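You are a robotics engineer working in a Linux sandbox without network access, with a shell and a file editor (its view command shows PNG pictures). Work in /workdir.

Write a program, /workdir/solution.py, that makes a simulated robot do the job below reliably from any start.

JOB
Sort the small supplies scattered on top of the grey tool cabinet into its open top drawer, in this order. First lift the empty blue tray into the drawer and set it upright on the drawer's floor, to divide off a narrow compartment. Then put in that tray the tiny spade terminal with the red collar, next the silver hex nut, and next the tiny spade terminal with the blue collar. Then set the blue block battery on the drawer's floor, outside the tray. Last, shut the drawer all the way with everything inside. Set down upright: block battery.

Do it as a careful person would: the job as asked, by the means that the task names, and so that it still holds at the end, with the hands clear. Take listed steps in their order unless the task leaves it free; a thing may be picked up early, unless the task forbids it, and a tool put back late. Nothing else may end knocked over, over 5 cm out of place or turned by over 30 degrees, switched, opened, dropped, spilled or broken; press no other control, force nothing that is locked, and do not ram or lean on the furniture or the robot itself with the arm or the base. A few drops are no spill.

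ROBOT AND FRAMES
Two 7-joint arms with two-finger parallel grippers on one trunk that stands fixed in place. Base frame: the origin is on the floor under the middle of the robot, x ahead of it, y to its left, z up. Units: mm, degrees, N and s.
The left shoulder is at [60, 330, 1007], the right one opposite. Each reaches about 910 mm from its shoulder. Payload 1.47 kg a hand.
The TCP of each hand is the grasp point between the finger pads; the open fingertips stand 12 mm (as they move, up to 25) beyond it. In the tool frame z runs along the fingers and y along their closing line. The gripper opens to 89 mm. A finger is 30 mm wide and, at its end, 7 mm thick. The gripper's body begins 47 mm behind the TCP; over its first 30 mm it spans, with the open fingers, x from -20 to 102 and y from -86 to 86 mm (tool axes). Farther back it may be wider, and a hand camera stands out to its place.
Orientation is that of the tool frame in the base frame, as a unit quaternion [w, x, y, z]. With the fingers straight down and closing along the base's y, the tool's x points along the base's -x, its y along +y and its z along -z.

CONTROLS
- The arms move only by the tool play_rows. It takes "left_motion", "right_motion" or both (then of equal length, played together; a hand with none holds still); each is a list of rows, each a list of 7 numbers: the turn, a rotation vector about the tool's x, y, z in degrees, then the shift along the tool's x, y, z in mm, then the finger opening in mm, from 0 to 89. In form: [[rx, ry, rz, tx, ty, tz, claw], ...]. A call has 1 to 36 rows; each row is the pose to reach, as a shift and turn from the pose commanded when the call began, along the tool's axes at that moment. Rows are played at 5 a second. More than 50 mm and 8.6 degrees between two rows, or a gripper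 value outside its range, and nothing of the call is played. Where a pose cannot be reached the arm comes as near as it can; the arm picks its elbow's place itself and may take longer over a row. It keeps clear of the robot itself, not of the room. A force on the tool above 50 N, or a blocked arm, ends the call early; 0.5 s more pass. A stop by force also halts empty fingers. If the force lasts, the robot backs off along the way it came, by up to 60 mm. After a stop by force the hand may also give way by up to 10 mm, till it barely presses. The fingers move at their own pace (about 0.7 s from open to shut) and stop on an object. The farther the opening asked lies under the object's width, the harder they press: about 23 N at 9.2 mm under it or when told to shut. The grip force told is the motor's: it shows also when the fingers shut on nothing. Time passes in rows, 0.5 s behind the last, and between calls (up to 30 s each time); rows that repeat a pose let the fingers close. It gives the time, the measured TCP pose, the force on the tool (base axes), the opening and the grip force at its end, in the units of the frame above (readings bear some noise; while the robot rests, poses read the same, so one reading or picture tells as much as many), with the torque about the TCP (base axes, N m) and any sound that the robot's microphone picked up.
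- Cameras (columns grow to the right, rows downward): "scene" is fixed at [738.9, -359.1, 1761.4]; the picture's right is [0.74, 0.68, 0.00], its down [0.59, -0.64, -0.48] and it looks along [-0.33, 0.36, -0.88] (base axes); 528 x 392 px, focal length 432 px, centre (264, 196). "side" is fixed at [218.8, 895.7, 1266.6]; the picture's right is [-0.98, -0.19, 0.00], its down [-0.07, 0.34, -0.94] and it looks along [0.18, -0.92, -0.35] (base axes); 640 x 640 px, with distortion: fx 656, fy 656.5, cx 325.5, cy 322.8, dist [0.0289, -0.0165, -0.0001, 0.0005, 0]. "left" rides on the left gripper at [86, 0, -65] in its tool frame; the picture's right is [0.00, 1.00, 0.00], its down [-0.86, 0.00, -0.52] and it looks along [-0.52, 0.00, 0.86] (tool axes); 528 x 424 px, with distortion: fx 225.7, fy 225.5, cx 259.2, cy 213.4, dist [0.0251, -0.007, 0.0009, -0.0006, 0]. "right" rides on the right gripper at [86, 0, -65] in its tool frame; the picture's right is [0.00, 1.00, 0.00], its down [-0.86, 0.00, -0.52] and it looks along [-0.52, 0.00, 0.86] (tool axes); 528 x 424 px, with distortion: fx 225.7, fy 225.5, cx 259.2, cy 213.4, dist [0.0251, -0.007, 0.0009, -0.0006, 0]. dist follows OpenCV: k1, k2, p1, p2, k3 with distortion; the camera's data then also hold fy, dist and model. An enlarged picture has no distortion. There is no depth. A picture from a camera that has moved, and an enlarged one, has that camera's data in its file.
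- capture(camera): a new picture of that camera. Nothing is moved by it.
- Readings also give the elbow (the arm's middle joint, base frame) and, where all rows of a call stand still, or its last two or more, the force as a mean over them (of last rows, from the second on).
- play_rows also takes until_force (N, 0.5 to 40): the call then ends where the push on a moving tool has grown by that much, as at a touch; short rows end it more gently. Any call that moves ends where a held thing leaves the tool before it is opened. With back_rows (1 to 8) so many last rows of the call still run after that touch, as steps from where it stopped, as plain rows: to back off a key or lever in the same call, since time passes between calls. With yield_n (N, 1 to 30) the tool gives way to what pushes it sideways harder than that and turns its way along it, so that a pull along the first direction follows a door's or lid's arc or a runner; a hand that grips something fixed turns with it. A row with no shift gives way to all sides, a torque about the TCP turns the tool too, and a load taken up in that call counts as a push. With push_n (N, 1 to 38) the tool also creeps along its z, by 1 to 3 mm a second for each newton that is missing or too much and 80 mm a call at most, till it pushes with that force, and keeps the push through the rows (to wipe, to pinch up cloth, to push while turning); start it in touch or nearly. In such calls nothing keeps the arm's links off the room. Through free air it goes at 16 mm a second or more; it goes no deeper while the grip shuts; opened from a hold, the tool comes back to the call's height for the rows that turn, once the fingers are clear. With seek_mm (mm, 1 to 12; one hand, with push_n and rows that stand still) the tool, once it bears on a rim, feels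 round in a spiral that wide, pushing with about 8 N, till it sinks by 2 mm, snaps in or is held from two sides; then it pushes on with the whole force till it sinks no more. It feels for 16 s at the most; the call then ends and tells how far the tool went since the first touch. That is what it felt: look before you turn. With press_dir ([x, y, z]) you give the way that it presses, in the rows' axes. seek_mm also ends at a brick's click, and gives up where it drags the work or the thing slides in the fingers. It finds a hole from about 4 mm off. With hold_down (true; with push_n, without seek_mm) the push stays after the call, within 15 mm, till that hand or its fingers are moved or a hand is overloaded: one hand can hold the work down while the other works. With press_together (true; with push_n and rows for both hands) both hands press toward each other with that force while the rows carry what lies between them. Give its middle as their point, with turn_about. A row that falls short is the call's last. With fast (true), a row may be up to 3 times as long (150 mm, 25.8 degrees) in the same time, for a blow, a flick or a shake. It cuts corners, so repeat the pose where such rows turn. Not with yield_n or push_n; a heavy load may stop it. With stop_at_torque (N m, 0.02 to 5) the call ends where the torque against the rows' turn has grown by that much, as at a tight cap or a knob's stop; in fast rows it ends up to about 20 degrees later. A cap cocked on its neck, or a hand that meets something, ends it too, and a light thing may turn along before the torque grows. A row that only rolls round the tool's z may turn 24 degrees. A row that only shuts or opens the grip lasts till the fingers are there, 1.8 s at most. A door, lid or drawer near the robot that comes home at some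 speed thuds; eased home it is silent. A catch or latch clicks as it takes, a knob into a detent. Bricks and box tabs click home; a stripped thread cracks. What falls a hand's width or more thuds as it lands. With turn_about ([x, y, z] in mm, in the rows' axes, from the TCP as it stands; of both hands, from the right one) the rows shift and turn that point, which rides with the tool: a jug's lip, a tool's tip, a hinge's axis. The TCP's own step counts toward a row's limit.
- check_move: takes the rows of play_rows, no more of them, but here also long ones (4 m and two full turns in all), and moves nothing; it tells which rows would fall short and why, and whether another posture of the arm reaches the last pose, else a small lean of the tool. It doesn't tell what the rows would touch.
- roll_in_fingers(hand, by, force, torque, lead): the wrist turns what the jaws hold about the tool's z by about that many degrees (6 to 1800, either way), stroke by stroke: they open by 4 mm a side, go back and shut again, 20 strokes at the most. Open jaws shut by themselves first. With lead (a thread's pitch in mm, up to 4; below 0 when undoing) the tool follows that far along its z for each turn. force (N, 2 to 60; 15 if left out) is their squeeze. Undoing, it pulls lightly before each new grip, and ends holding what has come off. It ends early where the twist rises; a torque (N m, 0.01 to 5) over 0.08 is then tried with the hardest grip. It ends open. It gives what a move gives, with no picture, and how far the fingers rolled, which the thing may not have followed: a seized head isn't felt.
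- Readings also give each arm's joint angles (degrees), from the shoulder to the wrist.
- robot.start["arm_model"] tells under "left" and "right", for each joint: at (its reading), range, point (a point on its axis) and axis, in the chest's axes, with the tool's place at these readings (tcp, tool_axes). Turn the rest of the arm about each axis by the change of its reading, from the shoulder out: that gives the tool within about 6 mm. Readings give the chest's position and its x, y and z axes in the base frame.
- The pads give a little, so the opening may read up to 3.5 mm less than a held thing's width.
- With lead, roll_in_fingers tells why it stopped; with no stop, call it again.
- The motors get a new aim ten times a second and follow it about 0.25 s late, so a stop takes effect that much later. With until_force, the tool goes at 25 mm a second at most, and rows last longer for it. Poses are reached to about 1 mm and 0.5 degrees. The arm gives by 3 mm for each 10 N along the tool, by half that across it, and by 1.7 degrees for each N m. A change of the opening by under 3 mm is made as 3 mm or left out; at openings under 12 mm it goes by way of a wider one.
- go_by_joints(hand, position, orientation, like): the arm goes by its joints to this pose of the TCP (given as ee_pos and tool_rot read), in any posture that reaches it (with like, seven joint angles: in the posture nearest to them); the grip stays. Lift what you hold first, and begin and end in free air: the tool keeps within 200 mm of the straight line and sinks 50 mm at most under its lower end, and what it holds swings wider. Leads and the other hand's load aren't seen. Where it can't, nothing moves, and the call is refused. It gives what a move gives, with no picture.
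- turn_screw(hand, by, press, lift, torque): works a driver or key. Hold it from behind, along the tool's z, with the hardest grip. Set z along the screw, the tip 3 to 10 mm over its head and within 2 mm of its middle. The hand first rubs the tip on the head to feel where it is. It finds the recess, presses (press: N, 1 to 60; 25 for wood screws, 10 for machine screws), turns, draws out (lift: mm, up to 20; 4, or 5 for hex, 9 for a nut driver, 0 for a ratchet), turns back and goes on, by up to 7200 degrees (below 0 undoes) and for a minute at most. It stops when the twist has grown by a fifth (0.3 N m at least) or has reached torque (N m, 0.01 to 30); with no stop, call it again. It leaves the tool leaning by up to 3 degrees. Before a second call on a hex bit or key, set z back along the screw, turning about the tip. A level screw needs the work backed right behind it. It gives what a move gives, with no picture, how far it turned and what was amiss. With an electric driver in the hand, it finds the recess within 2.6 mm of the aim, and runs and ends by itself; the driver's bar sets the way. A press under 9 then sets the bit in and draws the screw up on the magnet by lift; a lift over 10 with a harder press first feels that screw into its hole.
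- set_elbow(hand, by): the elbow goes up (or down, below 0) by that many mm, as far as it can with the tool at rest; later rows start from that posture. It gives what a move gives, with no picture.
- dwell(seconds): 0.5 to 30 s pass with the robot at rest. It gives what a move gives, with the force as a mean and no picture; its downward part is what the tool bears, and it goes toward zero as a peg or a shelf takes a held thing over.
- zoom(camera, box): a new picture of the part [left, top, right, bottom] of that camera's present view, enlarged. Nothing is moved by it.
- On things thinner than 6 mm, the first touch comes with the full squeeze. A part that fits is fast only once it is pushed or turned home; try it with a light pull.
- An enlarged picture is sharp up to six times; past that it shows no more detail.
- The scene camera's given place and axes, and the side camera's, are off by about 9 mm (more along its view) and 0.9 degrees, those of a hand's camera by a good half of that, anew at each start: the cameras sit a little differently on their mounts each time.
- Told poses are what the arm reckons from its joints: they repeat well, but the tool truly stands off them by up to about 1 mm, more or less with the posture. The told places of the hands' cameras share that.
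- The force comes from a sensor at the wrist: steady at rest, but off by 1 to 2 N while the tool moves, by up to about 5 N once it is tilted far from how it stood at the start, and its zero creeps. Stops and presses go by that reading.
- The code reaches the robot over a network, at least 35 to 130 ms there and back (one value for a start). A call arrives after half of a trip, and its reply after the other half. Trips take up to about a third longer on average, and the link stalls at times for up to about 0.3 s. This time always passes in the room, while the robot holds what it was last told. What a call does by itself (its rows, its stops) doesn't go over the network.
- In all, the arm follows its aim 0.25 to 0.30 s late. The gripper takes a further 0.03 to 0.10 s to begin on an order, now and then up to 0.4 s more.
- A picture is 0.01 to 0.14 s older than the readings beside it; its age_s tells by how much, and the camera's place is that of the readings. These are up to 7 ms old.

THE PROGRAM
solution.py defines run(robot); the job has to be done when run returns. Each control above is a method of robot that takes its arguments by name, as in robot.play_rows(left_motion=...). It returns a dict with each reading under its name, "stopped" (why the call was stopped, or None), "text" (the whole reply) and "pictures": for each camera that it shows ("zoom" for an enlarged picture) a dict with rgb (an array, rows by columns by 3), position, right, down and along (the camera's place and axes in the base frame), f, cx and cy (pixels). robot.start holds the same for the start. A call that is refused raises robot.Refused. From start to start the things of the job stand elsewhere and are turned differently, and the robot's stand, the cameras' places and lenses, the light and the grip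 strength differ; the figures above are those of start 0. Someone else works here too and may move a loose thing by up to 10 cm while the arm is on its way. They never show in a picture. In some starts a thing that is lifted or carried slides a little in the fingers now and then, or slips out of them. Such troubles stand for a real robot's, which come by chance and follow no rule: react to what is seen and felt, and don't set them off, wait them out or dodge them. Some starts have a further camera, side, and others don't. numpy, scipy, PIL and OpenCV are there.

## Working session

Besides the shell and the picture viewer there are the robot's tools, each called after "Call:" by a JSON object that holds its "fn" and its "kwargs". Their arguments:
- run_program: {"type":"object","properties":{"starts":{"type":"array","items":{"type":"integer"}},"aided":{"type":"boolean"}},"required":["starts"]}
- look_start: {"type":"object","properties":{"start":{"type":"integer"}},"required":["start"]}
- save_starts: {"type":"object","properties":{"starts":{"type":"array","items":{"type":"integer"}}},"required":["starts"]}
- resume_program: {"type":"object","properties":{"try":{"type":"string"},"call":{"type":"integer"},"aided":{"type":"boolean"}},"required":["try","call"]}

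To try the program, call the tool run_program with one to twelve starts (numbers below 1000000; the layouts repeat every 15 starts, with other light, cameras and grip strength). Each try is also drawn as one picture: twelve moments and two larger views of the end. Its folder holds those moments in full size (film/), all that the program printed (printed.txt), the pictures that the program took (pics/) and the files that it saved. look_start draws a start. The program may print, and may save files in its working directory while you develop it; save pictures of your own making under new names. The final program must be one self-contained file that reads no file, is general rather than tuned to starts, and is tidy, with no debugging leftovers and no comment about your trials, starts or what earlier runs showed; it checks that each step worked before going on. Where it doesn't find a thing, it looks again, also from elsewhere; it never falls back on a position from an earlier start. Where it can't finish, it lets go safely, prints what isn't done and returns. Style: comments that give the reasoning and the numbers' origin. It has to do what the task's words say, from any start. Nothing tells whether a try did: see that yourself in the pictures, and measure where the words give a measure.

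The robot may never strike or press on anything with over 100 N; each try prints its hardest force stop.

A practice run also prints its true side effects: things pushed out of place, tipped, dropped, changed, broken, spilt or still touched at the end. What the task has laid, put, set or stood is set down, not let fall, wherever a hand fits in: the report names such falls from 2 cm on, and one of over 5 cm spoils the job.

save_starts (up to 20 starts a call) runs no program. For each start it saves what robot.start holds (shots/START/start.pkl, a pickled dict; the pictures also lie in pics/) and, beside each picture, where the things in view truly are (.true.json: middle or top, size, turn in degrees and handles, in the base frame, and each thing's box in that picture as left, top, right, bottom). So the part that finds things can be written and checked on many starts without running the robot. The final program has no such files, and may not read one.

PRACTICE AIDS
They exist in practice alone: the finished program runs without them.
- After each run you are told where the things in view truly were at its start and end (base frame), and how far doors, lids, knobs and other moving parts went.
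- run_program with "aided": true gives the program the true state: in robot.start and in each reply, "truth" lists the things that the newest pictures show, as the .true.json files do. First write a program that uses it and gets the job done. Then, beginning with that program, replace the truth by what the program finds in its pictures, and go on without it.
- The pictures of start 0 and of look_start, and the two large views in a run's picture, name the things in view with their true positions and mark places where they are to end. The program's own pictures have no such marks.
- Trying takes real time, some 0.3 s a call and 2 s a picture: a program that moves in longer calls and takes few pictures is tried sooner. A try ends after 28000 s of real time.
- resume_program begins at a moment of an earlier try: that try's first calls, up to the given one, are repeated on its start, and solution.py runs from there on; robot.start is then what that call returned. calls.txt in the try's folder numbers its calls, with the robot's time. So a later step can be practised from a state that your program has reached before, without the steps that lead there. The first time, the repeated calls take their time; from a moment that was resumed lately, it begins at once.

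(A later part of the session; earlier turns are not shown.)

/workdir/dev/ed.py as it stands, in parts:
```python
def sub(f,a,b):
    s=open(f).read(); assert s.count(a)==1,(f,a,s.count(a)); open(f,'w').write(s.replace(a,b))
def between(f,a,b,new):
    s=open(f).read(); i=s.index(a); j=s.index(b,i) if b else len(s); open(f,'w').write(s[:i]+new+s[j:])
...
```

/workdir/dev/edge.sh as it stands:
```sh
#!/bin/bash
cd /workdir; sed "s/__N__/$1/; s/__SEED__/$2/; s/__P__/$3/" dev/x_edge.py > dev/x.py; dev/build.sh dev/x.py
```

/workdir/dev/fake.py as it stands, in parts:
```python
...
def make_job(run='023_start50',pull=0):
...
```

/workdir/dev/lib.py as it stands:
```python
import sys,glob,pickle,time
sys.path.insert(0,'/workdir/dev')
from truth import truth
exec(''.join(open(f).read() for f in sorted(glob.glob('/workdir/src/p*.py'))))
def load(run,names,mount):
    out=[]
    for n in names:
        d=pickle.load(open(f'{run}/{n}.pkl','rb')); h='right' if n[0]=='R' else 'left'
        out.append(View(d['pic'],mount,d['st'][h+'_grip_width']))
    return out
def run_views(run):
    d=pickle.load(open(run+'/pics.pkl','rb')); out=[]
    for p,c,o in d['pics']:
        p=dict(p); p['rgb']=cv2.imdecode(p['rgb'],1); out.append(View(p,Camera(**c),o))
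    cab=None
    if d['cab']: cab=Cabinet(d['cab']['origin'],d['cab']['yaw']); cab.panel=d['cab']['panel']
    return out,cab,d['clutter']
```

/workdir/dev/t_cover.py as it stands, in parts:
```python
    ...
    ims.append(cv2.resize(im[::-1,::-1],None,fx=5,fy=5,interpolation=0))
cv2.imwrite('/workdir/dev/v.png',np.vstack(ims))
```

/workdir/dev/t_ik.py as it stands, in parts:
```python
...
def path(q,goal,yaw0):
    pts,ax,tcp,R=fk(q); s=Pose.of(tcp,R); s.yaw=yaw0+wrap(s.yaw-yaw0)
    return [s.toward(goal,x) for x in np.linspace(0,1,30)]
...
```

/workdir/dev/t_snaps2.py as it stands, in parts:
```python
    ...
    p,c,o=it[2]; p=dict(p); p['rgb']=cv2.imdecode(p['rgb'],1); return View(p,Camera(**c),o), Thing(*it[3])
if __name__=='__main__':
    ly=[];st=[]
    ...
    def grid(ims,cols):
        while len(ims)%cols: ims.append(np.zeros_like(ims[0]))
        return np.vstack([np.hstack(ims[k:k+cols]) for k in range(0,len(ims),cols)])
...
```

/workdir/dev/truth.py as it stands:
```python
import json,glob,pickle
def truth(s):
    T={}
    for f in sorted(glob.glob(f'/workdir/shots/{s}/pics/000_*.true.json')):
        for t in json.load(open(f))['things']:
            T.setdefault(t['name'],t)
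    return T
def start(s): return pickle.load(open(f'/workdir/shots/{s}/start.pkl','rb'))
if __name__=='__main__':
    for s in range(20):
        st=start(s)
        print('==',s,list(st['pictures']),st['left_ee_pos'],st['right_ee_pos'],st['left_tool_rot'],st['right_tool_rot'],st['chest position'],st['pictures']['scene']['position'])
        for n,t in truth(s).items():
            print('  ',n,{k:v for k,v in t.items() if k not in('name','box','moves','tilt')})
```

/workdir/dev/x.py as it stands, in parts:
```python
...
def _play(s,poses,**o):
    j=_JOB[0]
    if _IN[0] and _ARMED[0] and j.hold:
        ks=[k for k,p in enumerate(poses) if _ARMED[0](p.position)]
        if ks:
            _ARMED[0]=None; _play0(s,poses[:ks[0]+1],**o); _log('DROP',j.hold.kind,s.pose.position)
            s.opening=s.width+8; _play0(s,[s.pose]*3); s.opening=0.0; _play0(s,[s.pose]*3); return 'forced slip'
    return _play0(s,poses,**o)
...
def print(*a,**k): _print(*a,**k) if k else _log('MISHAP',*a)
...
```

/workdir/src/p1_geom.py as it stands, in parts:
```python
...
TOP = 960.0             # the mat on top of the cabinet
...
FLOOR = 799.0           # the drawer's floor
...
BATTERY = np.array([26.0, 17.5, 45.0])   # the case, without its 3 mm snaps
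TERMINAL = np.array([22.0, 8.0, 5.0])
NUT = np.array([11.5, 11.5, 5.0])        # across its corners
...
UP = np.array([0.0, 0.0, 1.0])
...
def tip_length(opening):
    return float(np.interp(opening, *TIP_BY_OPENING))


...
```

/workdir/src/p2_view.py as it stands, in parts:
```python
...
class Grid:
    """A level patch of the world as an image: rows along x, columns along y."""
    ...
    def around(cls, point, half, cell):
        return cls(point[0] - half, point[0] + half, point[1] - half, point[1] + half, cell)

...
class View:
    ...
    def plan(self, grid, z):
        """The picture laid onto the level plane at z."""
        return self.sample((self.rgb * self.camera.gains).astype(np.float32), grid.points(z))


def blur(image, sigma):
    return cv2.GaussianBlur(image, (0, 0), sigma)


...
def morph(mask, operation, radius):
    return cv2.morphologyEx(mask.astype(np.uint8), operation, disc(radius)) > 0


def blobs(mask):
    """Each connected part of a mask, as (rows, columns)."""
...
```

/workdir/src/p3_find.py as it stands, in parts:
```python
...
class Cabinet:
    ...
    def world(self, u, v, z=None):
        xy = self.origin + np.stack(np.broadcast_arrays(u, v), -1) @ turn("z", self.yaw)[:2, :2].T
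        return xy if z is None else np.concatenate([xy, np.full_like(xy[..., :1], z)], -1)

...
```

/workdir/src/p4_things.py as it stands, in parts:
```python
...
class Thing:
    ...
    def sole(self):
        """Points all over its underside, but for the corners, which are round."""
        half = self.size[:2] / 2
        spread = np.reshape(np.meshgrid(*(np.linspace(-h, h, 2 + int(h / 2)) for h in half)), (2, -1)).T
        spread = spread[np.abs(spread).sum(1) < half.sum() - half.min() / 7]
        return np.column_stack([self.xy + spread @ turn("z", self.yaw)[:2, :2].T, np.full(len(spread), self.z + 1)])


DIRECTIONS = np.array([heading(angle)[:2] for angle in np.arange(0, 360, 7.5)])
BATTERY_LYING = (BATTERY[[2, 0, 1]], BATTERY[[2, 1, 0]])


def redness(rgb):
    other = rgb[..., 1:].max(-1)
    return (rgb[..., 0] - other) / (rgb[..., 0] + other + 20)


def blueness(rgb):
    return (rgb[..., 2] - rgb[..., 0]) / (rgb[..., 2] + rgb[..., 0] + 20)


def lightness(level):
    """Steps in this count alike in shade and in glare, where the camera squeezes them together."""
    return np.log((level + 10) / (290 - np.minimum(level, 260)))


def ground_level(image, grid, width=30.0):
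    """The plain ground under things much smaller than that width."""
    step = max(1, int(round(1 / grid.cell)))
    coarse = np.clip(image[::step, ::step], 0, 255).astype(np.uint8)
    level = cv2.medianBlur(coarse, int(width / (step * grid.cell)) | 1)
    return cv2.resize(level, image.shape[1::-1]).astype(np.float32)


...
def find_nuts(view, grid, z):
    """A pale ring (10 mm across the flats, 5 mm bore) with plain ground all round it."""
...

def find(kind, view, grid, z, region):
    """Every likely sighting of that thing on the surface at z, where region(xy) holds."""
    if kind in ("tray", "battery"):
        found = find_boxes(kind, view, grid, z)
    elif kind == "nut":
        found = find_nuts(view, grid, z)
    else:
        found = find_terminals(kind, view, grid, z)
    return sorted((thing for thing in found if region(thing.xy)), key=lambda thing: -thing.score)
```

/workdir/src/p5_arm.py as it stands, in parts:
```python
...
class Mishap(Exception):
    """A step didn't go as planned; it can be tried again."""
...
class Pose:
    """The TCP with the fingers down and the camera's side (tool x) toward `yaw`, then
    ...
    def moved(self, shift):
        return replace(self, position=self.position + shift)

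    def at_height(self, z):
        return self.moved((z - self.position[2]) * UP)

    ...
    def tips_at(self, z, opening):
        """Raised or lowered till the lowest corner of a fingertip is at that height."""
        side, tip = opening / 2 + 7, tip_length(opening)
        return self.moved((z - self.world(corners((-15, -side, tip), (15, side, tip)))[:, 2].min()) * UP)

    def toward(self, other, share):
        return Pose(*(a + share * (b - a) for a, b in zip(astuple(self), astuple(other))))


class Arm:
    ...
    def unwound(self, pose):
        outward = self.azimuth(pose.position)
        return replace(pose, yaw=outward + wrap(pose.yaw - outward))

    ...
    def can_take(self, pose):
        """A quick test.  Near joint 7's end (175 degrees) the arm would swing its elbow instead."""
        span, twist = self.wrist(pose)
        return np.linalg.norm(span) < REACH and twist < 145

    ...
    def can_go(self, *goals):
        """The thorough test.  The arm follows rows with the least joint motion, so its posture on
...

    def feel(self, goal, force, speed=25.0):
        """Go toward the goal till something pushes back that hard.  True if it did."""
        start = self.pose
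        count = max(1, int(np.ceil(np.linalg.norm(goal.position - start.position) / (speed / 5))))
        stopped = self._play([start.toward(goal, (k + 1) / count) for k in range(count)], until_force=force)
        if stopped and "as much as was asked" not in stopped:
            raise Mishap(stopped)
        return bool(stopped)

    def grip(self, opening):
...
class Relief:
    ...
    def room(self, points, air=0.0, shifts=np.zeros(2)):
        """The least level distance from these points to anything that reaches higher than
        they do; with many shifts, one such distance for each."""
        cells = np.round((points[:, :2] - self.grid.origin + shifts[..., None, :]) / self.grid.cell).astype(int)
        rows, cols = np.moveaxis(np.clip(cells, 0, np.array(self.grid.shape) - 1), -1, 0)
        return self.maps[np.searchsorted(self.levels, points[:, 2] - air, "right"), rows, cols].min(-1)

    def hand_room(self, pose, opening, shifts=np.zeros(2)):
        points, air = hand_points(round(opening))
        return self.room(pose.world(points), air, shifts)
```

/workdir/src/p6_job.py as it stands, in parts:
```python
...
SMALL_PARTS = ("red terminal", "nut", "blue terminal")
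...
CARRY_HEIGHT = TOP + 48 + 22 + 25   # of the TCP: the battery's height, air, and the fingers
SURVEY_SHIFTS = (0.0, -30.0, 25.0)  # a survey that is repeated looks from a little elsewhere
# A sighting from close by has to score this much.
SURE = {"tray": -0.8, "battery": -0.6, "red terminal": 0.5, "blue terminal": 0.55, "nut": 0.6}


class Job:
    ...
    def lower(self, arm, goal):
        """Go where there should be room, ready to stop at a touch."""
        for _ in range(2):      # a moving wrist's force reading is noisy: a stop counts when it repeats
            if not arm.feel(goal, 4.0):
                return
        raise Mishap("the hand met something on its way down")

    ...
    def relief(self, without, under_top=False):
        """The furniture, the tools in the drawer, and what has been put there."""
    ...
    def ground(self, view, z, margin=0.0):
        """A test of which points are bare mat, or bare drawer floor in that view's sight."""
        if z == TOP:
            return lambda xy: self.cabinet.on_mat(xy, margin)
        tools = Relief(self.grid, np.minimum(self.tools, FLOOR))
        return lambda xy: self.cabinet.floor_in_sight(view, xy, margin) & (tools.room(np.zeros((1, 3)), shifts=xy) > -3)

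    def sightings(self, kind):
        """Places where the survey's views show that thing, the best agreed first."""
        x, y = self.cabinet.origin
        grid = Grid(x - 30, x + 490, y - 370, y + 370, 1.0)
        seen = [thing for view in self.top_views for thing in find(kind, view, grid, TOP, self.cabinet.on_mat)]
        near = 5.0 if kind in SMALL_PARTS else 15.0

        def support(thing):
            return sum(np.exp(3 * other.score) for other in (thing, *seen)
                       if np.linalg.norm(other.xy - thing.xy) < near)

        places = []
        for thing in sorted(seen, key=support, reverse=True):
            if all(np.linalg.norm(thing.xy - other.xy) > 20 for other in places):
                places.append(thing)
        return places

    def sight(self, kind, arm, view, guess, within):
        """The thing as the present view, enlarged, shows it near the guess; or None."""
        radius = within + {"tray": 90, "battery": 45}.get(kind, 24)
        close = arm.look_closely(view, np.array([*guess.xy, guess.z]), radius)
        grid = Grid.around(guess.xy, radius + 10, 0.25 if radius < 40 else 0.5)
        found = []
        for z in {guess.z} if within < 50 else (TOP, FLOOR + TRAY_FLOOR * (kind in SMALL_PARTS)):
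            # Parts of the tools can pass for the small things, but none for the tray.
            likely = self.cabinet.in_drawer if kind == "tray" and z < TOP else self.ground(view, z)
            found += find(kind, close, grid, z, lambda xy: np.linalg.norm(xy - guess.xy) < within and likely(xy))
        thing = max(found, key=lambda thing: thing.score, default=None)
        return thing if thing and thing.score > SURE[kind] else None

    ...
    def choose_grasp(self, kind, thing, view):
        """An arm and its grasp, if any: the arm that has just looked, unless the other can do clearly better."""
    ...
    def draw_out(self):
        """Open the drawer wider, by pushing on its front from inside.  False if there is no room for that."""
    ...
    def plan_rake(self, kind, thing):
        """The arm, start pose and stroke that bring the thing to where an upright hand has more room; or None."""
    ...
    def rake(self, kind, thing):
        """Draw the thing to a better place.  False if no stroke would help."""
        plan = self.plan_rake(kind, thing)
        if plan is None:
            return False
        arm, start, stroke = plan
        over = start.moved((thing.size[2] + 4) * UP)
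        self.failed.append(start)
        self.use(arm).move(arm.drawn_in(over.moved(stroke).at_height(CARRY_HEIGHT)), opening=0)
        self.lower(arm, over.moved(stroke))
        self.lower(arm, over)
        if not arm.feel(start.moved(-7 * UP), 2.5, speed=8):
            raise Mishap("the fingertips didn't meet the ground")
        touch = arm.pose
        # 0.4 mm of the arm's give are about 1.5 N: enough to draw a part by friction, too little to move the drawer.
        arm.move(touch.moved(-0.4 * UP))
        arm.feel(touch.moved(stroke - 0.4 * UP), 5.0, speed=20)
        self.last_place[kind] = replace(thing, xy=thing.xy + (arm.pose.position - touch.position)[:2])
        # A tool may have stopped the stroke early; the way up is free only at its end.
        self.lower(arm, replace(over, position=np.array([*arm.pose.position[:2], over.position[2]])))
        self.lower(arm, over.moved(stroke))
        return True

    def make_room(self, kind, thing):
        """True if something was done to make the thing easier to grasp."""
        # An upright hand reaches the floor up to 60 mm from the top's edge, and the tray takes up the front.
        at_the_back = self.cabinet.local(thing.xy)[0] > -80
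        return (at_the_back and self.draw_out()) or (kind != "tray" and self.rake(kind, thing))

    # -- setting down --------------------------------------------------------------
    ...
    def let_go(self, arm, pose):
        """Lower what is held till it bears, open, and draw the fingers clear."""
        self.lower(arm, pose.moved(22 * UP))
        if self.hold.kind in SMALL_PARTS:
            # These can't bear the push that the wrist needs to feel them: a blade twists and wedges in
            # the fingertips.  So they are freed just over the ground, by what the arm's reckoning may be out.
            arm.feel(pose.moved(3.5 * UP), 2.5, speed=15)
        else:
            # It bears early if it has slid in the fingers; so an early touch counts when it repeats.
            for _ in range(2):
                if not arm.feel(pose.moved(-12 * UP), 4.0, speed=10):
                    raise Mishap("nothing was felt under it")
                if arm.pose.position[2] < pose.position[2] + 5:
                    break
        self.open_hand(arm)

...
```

```bash
cd /workdir && cat > dev/t_rake3.py <<'E'
exec(open('/workdir/dev/fake.py').read())
np.set_printoptions(precision=0,suppress=True)
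job,V=make_job(pull=50); print(job.cabinet.origin,job.cabinet.panel)
th=Thing(np.array([190.,-124]),FLOOR,-65,TERMINAL)
fa,sw=job.relief('nut'),job.relief('nut',under_top=True)
for yaw,p,r in [(0,-18,0),(0,-26,0),(0,-34,0),(90,0,34),(90,0,-34),(90,0,42),(90,0,-42),(45,-26,0)]:
    pose=Pose(np.zeros(3),yaw,p,r).tips_at(FLOOR+1,0); tip=pose.world(np.array([0,0,tip_length(0)]))
    out=[]
    for x in (184,188,192,196,200,210,230):
        q=pose.moved([x-tip[0],-124-tip[1],0]); out.append('%.0f/%.0f'%(sw.hand_room(q,0),fa.hand_room(q,0)))
    q=pose.moved([196-tip[0],-124-tip[1],0])
    print(yaw,p,r,out,[(a.can_take(a.unwound(q)),a.can_go(a.unwound(q).at_height(CARRY_HEIGHT),a.unwound(q))) for a in job.arms.values()])
upright = [Pose(np.array([*th.xy, 0]), yaw).tips_at(th.z + 0.3, 36) for yaw in range(0, 360, 30)]
sh=np.outer(np.arange(0,125,8),[1,0])
print(np.max([fa.hand_room(pose, 36, sh) for pose in upright], axis=0)); print(sw.room(th.sole(),shifts=sh))
E
python3 dev/t_rake3.py
```

```text
[411.  63.] -234.0
0 -18 0 ['-15/-15', '-11/-11', '-7/-7', '-3/-3', '1/1', '11/11', '-7/-7'] [(np.True_, True), (np.True_, False)]
0 -26 0 ['-11/-11', '-7/-7', '-3/-3', '1/1', '5/5', '7/7', '-10/-10'] [(np.True_, True), (np.True_, False)]
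0 -34 0 ['-11/-11', '-7/-7', '-3/-3', '1/1', '5/5', '3/3', '-11/-11'] [(np.True_, True), (np.True_, True)]
90 0 34 ['-10/-10', '-6/-6', '-7/-7', '-9/-9', '-10/-10', '-5/-5', '-10/-10'] [(np.False_, True), (np.True_, False)]
90 0 -34 ['-25/-25', '-25/-25', '-25/-25', '-25/-25', '-25/-25', '-25/-25', '-25/-25'] [(np.False_, False), (np.True_, False)]
90 0 42 ['-69/-69', '-73/-73', '-77/-77', '-81/-81', '-85/-85', '-95/-95', '-115/-115'] [(np.False_, True), (np.True_, True)]
90 0 -42 ['-39/-39', '-43/-43', '-47/-47', '-51/-51', '-55/-55', '-65/-65', '-85/-85'] [(np.False_, False), (np.True_, False)]
45 -26 0 ['-25/-25', '-23/-23', '-19/-19', '-15/-15', '-11/-11', '-1/-1', '-8/-8'] [(np.True_, True), (np.True_, True)]
[-23. -25. -25. -21. -13.  -5.  -2.  -2.   3.  -1.  -8.  -6.  -1.   5.
  12.  19.]
[  1.   9.  17.  23.  15.   7.  -1.  -8. -10. -10.  -6.   1.   8.  15.
  23.  30.]
```

```bash
cd /workdir && nproc && cat > dev/t_map.py <<'E'
import os; os.environ['OMP_NUM_THREADS']=os.environ['OPENBLAS_NUM_THREADS']='1'
exec(open('/workdir/dev/fake.py').read())
import multiprocessing as mp
cv2.setNumThreads(1)
jobs={p:make_job(pull=p) for p in (0,50)}; sharp_things=sharp_things0
XS=[237,243,250,258,270,300,340,380,420,450,470]; YS=[-232,-222,-208,-170,-130,-90,-30,10,60,130,190]
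def f(a):
    x,y=a; yaw=(x*37+y*11)%360; res=''
    for pull in (0,50):
        job,V=jobs[pull]; th=Thing(np.array([x-pull,y],float),FLOOR,yaw,TERMINAL)
        if job.relief('nut',True).room(th.sole())<-3: return ' .. '
        arm,g=job.choose_grasp('red terminal',th,V[7])
        res+='G' if g and g.cost<=16 else 'r' if job.plan_rake('red terminal',th) else 'g' if g else '-'
    return ' '+res+' '
with mp.Pool() as p: R=p.map(f,[(x,y) for x in XS for y in YS])
print('    '+''.join('%4d'%y for y in YS))
for i,x in enumerate(XS): print(x,''.join(R[i*len(YS):(i+1)*len(YS)]))
E
time python3 dev/t_map.py
```

```text
2
    -232-222-208-170-130 -90 -30  10  60 130 190
237  ..  ..  ..  --  --  ..  ..  ..  --  --  -- 
243  --  --  --  --  --  --  --  ..  ..  --  -r 
250  --  --  --  -r  -r  gg  --  ..  ..  -r  rr 
258  --  -r  --  rr  rr  rr  rr  ..  ..  rr  rr 
270  ..  --  rr  rr  rr  GG  rr  ..  ..  rr  rG 
300  ..  -r  rr  GG  ..  rr  rr  ..  ..  rr  GG 
340  -r  -r  rr  GG  GG  rr  ..  rr  --  ..  GG 
380  --  -r  rr  rG  rG  rG  rG  rG  ..  ..  rG 
420  --  --  -r  -G  -r  -G  -r  -G  -r  -r  rr 
450  ..  --  -r  -r  -r  -r  -r  -r  -r  -r  -r 
470  ..  --  --  -r  --  --  --  --  --  --  -r 
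real	3m14.054s
user	6m6.522s
sys	0m5.949s
```

```bash
cd /workdir && python3 - <<'E'
exec(open('/workdir/dev/lib.py').read())
import os
for r in sorted(glob.glob('runs/0*')):
    if not os.path.exists(r+'/pics.pkl'): continue
    try: d=pickle.load(open(r+'/pics.pkl','rb'))
    except Exception as e: continue
    hits=[]
    for i,(p,c,o) in enumerate(d['pics']):
        for t in p.get('truth') or []:
            if t['name']=='hex nut' and (t.get('tilt') or 0)>30 and (t.get('tilt') or 0)<150 and p.get('hold')!='nut': hits.append((i,t['centre'],t.get('tilt')))
    if hits: print(r,len(hits),hits[0],hits[-1])
E
grep -l "nut wasn't found" runs/*/log.txt runs/*/printed.txt 2>/dev/null | head -20
```

```text
runs/012_start17 45 (36, [354.0, 46.0, 804.0], 90) (80, [354.0, 46.0, 804.0], 90)
runs/020_start17 64 (30, [442.0, 41.0, 965.0], 90) (93, [442.0, 41.0, 965.0], 90)
runs/012_start17/log.txt
runs/020_start17/log.txt
runs/026_start31/log.txt
runs/027_start35/log.txt
runs/027_start44/log.txt
runs/012_start17/printed.txt
runs/020_start17/printed.txt
```

```bash
cd /workdir && cat > dev/t_edge_nut.py <<'E'
exec(open('/workdir/dev/lib.py').read())
CASES=[('012_start17',(354,46),799,36,80),('020_start17',(442,41),960,30,93),('027_start35',(238,71),802,51,82)]
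if __name__=='__main__':
    rows=[]
    for run,xy,z,a,b in CASES:
        V,cab,_=run_views('runs/'+run); ims=[]
        for i in range(a,min(b,len(V))):
            v=V[i]; g=Grid.around(xy,20,0.3); rgb,seen=v.plan(g,z+7)
            if seen.mean()>0.9 and v.focal[0]>300:
                im=np.clip(rgb,0,255).astype(np.uint8)[...,::-1].copy(); cv2.putText(im,'%d f%d'%(i,v.focal[0]),(2,12),0,0.4,(0,255,255),1); ims.append(im)
        ims=ims[:9]+[np.zeros_like(ims[0])]*(9-len(ims[:9])); rows.append(np.hstack(ims))
    cv2.imwrite('dev/v.png',np.vstack(rows))
E
python3 dev/t_edge_nut.py
```

```text
(no output)
```

View /workdir/dev/v.png

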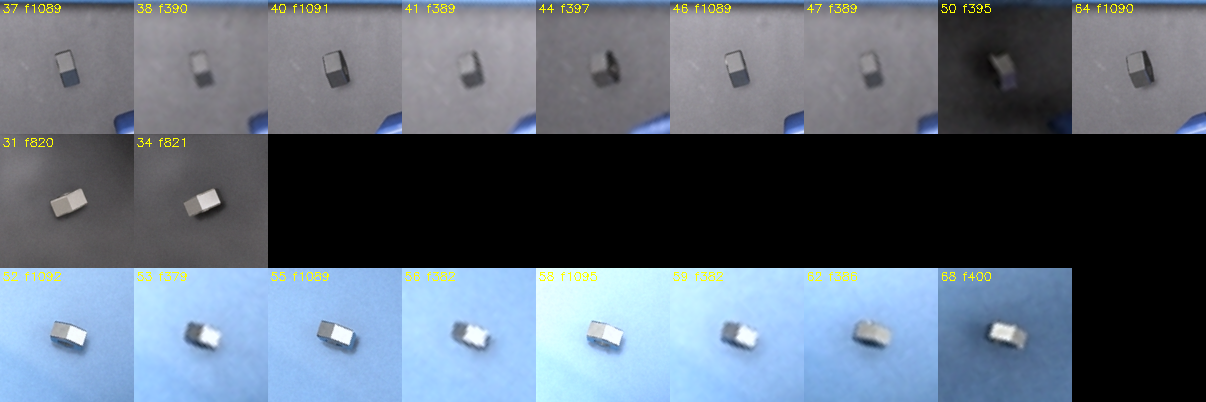

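```bash
cd /workdir && sed -i 's/r=min(154,264\/v.focal\[0\]\*(v.place\[2\]-z))/r=np.clip(264\/v.focal[0]*(v.place[2]-z),30,154)/' dev/t_edge_nut2.py && time python3 dev/t_edge_nut2.py 2>&1 | tail -40
```

```text
24 724 11
012_start17 37 f1089 l11.54 w5.92 fill0.94 c0.78 sd0.41 red-0.00 blue0.09 ring0.14
012_start17 38 f390 l11.23 w6.08 fill0.71 c0.74 sd0.40 red-0.01 blue0.02 ring0.17
012_start17 40 f1091 l11.70 w7.43 fill0.90 c0.89 sd0.41 red-0.01 blue0.01 ring0.12
012_start17 41 f389 l11.51 w7.48 fill0.64 c0.96 sd0.29 red-0.01 blue0.01 ring0.17
012_start17 46 f1089 l11.61 w6.39 fill0.91 c0.90 sd0.42 red-0.00 blue0.05 ring0.17
012_start17 47 f389 l11.00 w6.00 fill0.70 c0.79 sd0.31 red-0.01 blue0.02 ring0.17
012_start17 64 f1090 l11.70 w7.75 fill0.85 c0.83 sd0.38 red-0.00 blue-0.00 ring0.13
012_start17 65 f387 l10.91 w7.91 fill0.65 c0.91 sd0.24 red0.01 blue-0.01 ring0.14
020_start17 31 f820 l11.63 w7.60 fill0.91 c1.23 sd0.62 red0.02 blue-0.02 ring0.12
020_start17 34 f821 l12.44 w8.54 fill0.90 c1.42 sd0.88 red0.02 blue-0.00 ring0.08
027_start35 55 f1089 l15.98 w10.75 fill0.82 c1.55 sd0.69 red-0.04 blue-0.01 ring0.16
real	0m20.376s
user	0m37.124s
sys	0m1.964s
```

```bash
cd /workdir && python3 - <<'E'
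s=open('dev/t_edge_nut2.py').read()
s=s.replace("contrast = np.abs(lightness(rgb) - lightness(ground)).max(2)","contrast = np.abs(lightness(rgb[...,0]) - lightness(ground[...,0]))+3*np.abs(blueness(rgb)-blueness(ground))")
s=s.replace("    marks=morph(contrast > 0.2, cv2.MORPH_CLOSE, 2.5/grid.cell)\n","")
s=s.replace("for rows, cols in blobs(marks):","for th,(rows, cols) in ((th,b) for th in (0.3,0.55) for b in blobs(morph(contrast > th, cv2.MORPH_CLOSE, 2/grid.cell))):")
s=s.replace("dict(xy=","dict(th=th,xy=").replace("('l','w',","('th','l','w',")
open('dev/t_edge_nut2.py','w').write(s)
E
python3 dev/t_edge_nut2.py 2>&1 | tail -50 | cut -c5-
```

```text
84 36
start17 40 f1091 th0.30 l10.91 w7.12 fill0.64 c0.99 sd0.25 red-0.01 blue0.01 ring0.17
start17 40 f1091 th0.55 l10.12 w6.64 fill0.56 c1.04 sd0.16 red-0.01 blue0.01 ring0.17
start17 41 f389 th0.30 l10.44 w7.27 fill0.61 c1.02 sd0.25 red-0.01 blue0.01 ring0.20
start17 41 f389 th0.55 l9.58 w6.06 fill0.57 c1.03 sd0.17 red-0.02 blue0.02 ring0.21
start17 46 f1089 th0.30 l11.13 w6.04 fill0.60 c1.11 sd0.27 red-0.02 blue0.06 ring0.24
start17 46 f1089 th0.55 l8.52 w5.43 fill0.62 c1.13 sd0.17 red-0.04 blue0.06 ring0.22
start17 47 f389 th0.30 l9.48 w5.91 fill0.59 c0.91 sd0.23 red-0.01 blue0.03 ring0.23
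start17 50 f395 th0.55 l11.10 w9.45 fill0.72 c0.84 sd0.56 red0.02 blue0.04 ring0.43
start17 64 f1090 th0.30 l11.23 w7.43 fill0.64 c1.06 sd0.26 red-0.00 blue0.00 ring0.18
start17 64 f1090 th0.55 l10.20 w6.77 fill0.60 c1.12 sd0.21 red-0.00 blue0.01 ring0.19
start17 65 f387 th0.30 l10.12 w7.75 fill0.62 c0.91 sd0.21 red0.01 blue-0.01 ring0.19
start17 65 f387 th0.55 l10.00 w6.00 fill0.58 c0.95 sd0.14 red0.01 blue-0.01 ring0.20
start17 31 f820 th0.30 l10.68 w7.24 fill0.93 c1.40 sd0.60 red0.02 blue-0.03 ring0.13
start17 31 f820 th0.55 l10.06 w6.26 fill0.92 c1.45 sd0.50 red0.02 blue-0.03 ring0.13
start17 34 f821 th0.30 l11.85 w8.27 fill0.89 c1.56 sd0.90 red0.02 blue-0.01 ring0.09
start17 34 f821 th0.55 l10.96 w7.38 fill0.85 c1.64 sd0.93 red0.02 blue-0.01 ring0.09
start35 52 f1092 th0.30 l12.02 w8.70 fill0.88 c1.40 sd0.85 red-0.02 blue0.00 ring0.12
start35 52 f1092 th0.55 l10.79 w7.40 fill0.91 c1.69 sd0.94 red-0.02 blue0.01 ring0.12
start35 53 f379 th0.30 l11.75 w8.47 fill0.87 c1.42 sd0.85 red-0.05 blue-0.02 ring0.15
start35 53 f379 th0.55 l10.44 w7.43 fill0.91 c1.55 sd0.93 red-0.04 blue-0.02 ring0.15
start35 55 f1089 th0.30 l13.40 w8.13 fill0.87 c1.50 sd0.84 red-0.04 blue-0.02 ring0.11
start35 55 f1089 th0.55 l12.54 w7.22 fill0.88 c1.83 sd0.90 red-0.03 blue-0.02 ring0.11
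start35 56 f382 th0.30 l13.19 w7.83 fill0.85 c1.52 sd0.76 red-0.05 blue-0.03 ring0.11
start35 56 f382 th0.55 l11.70 w6.78 fill0.87 c1.72 sd0.83 red-0.04 blue-0.04 ring0.11
start35 58 f1095 th0.30 l12.33 w8.85 fill0.90 c1.28 sd0.75 red-0.03 blue0.07 ring0.14
start35 58 f1095 th0.55 l11.54 w7.91 fill0.78 c1.33 sd0.85 red-0.03 blue0.08 ring0.14
start35 59 f382 th0.30 l11.40 w8.12 fill0.90 c1.42 sd0.80 red-0.05 blue-0.01 ring0.13
start35 59 f382 th0.55 l10.31 w7.03 fill0.95 c1.57 sd0.87 red-0.05 blue-0.01 ring0.13
start35 62 f386 th0.30 l11.95 w8.40 fill0.87 c1.18 sd0.64 red-0.02 blue-0.01 ring0.12
start35 62 f386 th0.55 l10.51 w7.60 fill0.85 c1.25 sd0.71 red-0.01 blue-0.00 ring0.12
start35 97 f1090 th0.30 l14.98 w8.05 fill0.84 c1.91 sd0.89 red-0.04 blue-0.03 ring0.09
start35 97 f1090 th0.55 l14.09 w6.93 fill0.86 c2.20 sd0.96 red-0.04 blue-0.03 ring0.09
start35 98 f397 th0.30 l14.77 w7.64 fill0.86 c1.47 sd0.71 red-0.05 blue0.02 ring0.10
start35 98 f397 th0.55 l12.69 w6.66 fill0.79 c1.72 sd0.77 red-0.04 blue-0.03 ring0.10
start35 101 f393 th0.30 l13.00 w9.00 fill0.83 c1.32 sd0.58 red-0.03 blue-0.01 ring0.11
start35 101 f393 th0.55 l11.62 w8.21 fill0.84 c1.36 sd0.62 red-0.02 blue-0.02 ring0.11
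```

```bash
cd /workdir && cat > dev/t_e3.py <<'E'
import pickle,numpy as np,cv2
R=pickle.load(open('/workdir/dev/edge_cands.pkl','rb'))
ok=lambda k: k['th']==0.55 and 9<k['l']<14.5 and 5<k['w']<9 and k['l']>1.3*k['w'] and k['c']>0.9 and k['ring']<0.3 and k['red']<0.1 and k['blue']<0.12 and k['fill']>0.5
print(sum(ok(k) for k in R if k['true']),'true')
F=[k for k in R if not k['true'] and ok(k)]; print(len(F),'others;',sum(k['ringscore']>0.3 for k in F),'are rings')
F=[k for k in F if k['ringscore']<=0.3]
ims=[]
for k in F[:60]:
    im=k['im'][...,::-1].copy(); cv2.putText(im,'%s_%s:%d'%(k['run'][1:3],k['run'][-2:],k['i']),(1,9),0,0.33,(0,255,255),1);cv2.putText(im,'%.0f,%.0f f%d'%(*k['xy'],k['f']/100),(1,78),0,0.3,(0,255,255),1); ims.append(im)
while len(ims)%12 or not ims: ims.append(np.zeros((81,81,3),np.uint8))
cv2.imwrite('/workdir/dev/v.png',np.vstack([np.hstack(ims[i:i+12]) for i in range(0,len(ims),12)]))
E
python3 dev/t_e3.py
```

```text
16 true
5 others; 0 are rings
```

View /workdir/dev/v.png

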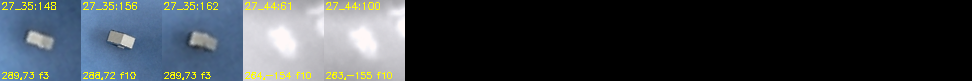

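```bash
cd /workdir && python3 - <<'E'
exec(open('/workdir/dev/ed.py').read())
sub(T,'''def find(kind, view, grid, z, region):
    """Every likely sighting of that thing on the surface at z, where region(xy) holds."""''','''def find_nuts_on_edge(view, grid, z):
    """A colourless mark of 11 x 6 mm with plain ground all round it.  The nut's sides mirror,
    so they may be paler or darker than that ground; but they are never all white, as glare is."""
    rgb, seen = view.plan(grid, z + 7)
    rgb = blur(rgb, 0.4 / grid.cell)
    ground = ground_level(rgb, grid)
    tint = blueness(rgb) - blueness(ground)
    contrast = np.abs(lightness(rgb[..., 0]) - lightness(ground[..., 0])) + 3 * np.abs(tint)
    colour = np.maximum(redness(rgb), np.minimum(tint, blueness(rgb)))
    found = []
    for rows, cols in blobs(morph(contrast > 0.55, cv2.MORPH_CLOSE, 2 / grid.cell)):
        xy, sides, _ = cv2.minAreaRect(grid.world(rows, cols).astype(np.float32))
        width, length = sorted(sides)
        if not (5 < width < 9 and max(9, 1.3 * width) < length < 14.5 and rgb[rows, cols].mean() < 235):
            continue
        around = np.abs(np.linalg.norm(grid.xy - xy, axis=2) - 11.5) < 2.5
        if (seen[around].all() and np.percentile(contrast[around], 95) < 0.3
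                and np.percentile(contrast[rows, cols], 80) > 0.9 and np.percentile(colour[rows, cols], 80) < 0.12):
            found.append(Thing(np.array(xy), z, 0.0, NUT, SURE["nut"] + 0.05))    # any clear ring beats it
    return found


def find(kind, view, grid, z, region, may_have_fallen):
    """Every likely sighting of that thing on the surface at z, where region(xy) holds."""''')
sub(T,'''        found = find_nuts(view, grid, z)
''','''        found = find_nuts(view, grid, z) + (find_nuts_on_edge(view, grid, z) if may_have_fallen else [])
''')
sub(J,'''# A sighting from close by has to score this much.
SURE = {"tray": -0.8, "battery": -0.6, "red terminal": 0.5, "blue terminal": 0.55, "nut": 0.6}
''','')
sub(T,'''BATTERY_LYING = (BATTERY[[2, 0, 1]], BATTERY[[2, 1, 0]])
''','''BATTERY_LYING = (BATTERY[[2, 0, 1]], BATTERY[[2, 1, 0]])
# A sighting from close by has to score this much.
SURE = {"tray": -0.8, "battery": -0.6, "red terminal": 0.5, "blue terminal": 0.55, "nut": 0.6}
''')
sub(J,'''        seen = [thing for view in self.top_views for thing in find(kind, view, grid, TOP, self.cabinet.on_mat)]
''','''        seen = [thing for view in self.top_views
                for thing in find(kind, view, grid, TOP, self.cabinet.on_mat, kind in self.last_place)]
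''')
sub(J,'''            found += find(kind, close, grid, z, lambda xy: np.linalg.norm(xy - guess.xy) < within and likely(xy))
''','''            found += find(kind, close, grid, z, lambda xy: np.linalg.norm(xy - guess.xy) < within and likely(xy),
                          kind in self.last_place)
''')
sub(A,'''    def feel(self, goal, force, speed=25.0):
        """Go toward the goal till something pushes back that hard.  True if it did."""
        start = self.pose
        count = max(1, int(np.ceil(np.linalg.norm(goal.position - start.position) / (speed / 5))))
        stopped = self._play([start.toward(goal, (k + 1) / count) for k in range(count)], until_force=force)
        if stopped and "as much as was asked" not in stopped:
            raise Mishap(stopped)
        return bool(stopped)
''','''    def _line(self, goal, speed):
        start = self.pose
        count = max(1, int(np.ceil(np.linalg.norm(goal.position - start.position) / (speed / 5))))
        return [start.toward(goal, (k + 1) / count) for k in range(count)]

    def feel(self, goal, force, speed=25.0):
        """Go toward the goal till something pushes back that hard.  True if it did."""
        stopped = self._play(self._line(goal, speed), until_force=force)
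        if stopped and "as much as was asked" not in stopped:
            raise Mishap(stopped)
        return bool(stopped)

    def wipe(self, stroke, force):
        """Make a level stroke while pressing down with that force; it builds up in the first rows."""
        start = self.pose
        stopped = self._play([start] * 4 + self._line(start.moved(stroke), 20.0),
                             push_n=force, press_dir=(-UP @ start.axes).tolist())
        if stopped:
            raise Mishap(stopped)
''')
between(J,'''        touch = arm.pose
''','''    def make_room''','''        self.last_place[kind] = replace(thing, xy=thing.xy + stroke[:2])
        arm.wipe(stroke, 2.5)       # enough to draw a part by friction, too little to move the drawer
        self.lower(arm, over.moved(stroke))
        return True

''')
sub(J,'''        return (at_the_back and self.draw_out()) or (kind != "tray" and self.rake(kind, thing))
''','''        return (at_the_back and self.draw_out()) or (kind != "tray" and self.rake(kind, thing)) or self.draw_out()
''')
sub(J,'''        if self.hold.kind in SMALL_PARTS:
            # These can't bear the push that the wrist needs to feel them: a blade twists and wedges in
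            # the fingertips.  So they are freed just over the ground, by what the arm's reckoning may be out.''','''        if "terminal" in self.hold.kind:
            # It can't bear the push that the wrist needs to feel it: the blade twists and wedges in the
            # fingertips.  So it is freed just over the ground, by what the arm's reckoning may be out.''')
E
sed -n '/    def rake/,/    def make_room/p' src/p6_job.py; dev/edge.sh 6 2 1.0; cat dev/ed.py
```

```text
    def rake(self, kind, thing):
        """Draw the thing to a better place.  False if no stroke would help."""
        plan = self.plan_rake(kind, thing)
        if plan is None:
            return False
        arm, start, stroke = plan
        over = start.moved((thing.size[2] + 4) * UP)
        self.failed.append(start)
        self.use(arm).move(arm.drawn_in(over.moved(stroke).at_height(CARRY_HEIGHT)), opening=0)
        self.lower(arm, over.moved(stroke))
        self.lower(arm, over)
        if not arm.feel(start.moved(-7 * UP), 2.5, speed=8):
            raise Mishap("the fingertips didn't meet the ground")
        self.last_place[kind] = replace(thing, xy=thing.xy + stroke[:2])
        arm.wipe(stroke, 2.5)       # enough to draw a part by friction, too little to move the drawer
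        self.lower(arm, over.moved(stroke))
        return True

    def make_room(self, kind, thing):
def sub(f,a,b):
    s=open(f).read(); assert s.count(a)==1,(f,a,s.count(a)); open(f,'w').write(s.replace(a,b))
def between(f,a,b,new):
    s=open(f).read(); i=s.index(a); j=s.index(b,i) if b else len(s); open(f,'w').write(s[:i]+new+s[j:])
G,V,F,T,A,J=['/workdir/src/'+n for n in ('p1_geom.py','p2_view.py','p3_find.py','p4_things.py','p5_arm.py','p6_job.py')]
```

```bash
cd /workdir && cat > dev/t_e4.py <<'E'
exec(open('/workdir/dev/fake.py').read())
for run,xy,z,idx in [('012_start17',(354,46),799,(37,38,40,41,46,47,64,65)),('020_start17',(442,41),960,(31,34)),('027_start35',(238,71),802,(52,53,55,56,58,59,62)),('027_start44',(264,-154),799,(61,100))]:
    V,cab,_=run_views('runs/'+run)
    print(run,[len(find('nut',V[i],Grid.around(xy,49,0.25 if V[i].focal[0]>800 else 0.5),z,lambda p:np.linalg.norm(p-xy)<12,True)) for i in idx])
job,V=make_job(); a=job.arms['left']
class R(Fake):
    def play_rows(s,**k): print({n:(len(v) if n.endswith('motion') else v) for n,v in k.items()}); return {**a.readings,'stopped':None}
a.robot=R(); a.wipe(np.array([120.,0,0]),2.5); a.feel(a.pose.moved(UP*10),3)
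E
python3 dev/t_e4.py
```

```text
012_start17 [0, 0, 1, 1, 1, 0, 1, 1]
020_start17 [1, 1]
027_start35 [1, 1, 1, 1, 1, 1, 1]
027_start44 [0, 0]
{'left_motion': 34, 'push_n': 2.5, 'press_dir': [0.0, 0.0, 1.0]}
{'left_motion': 2, 'until_force': 3}
```

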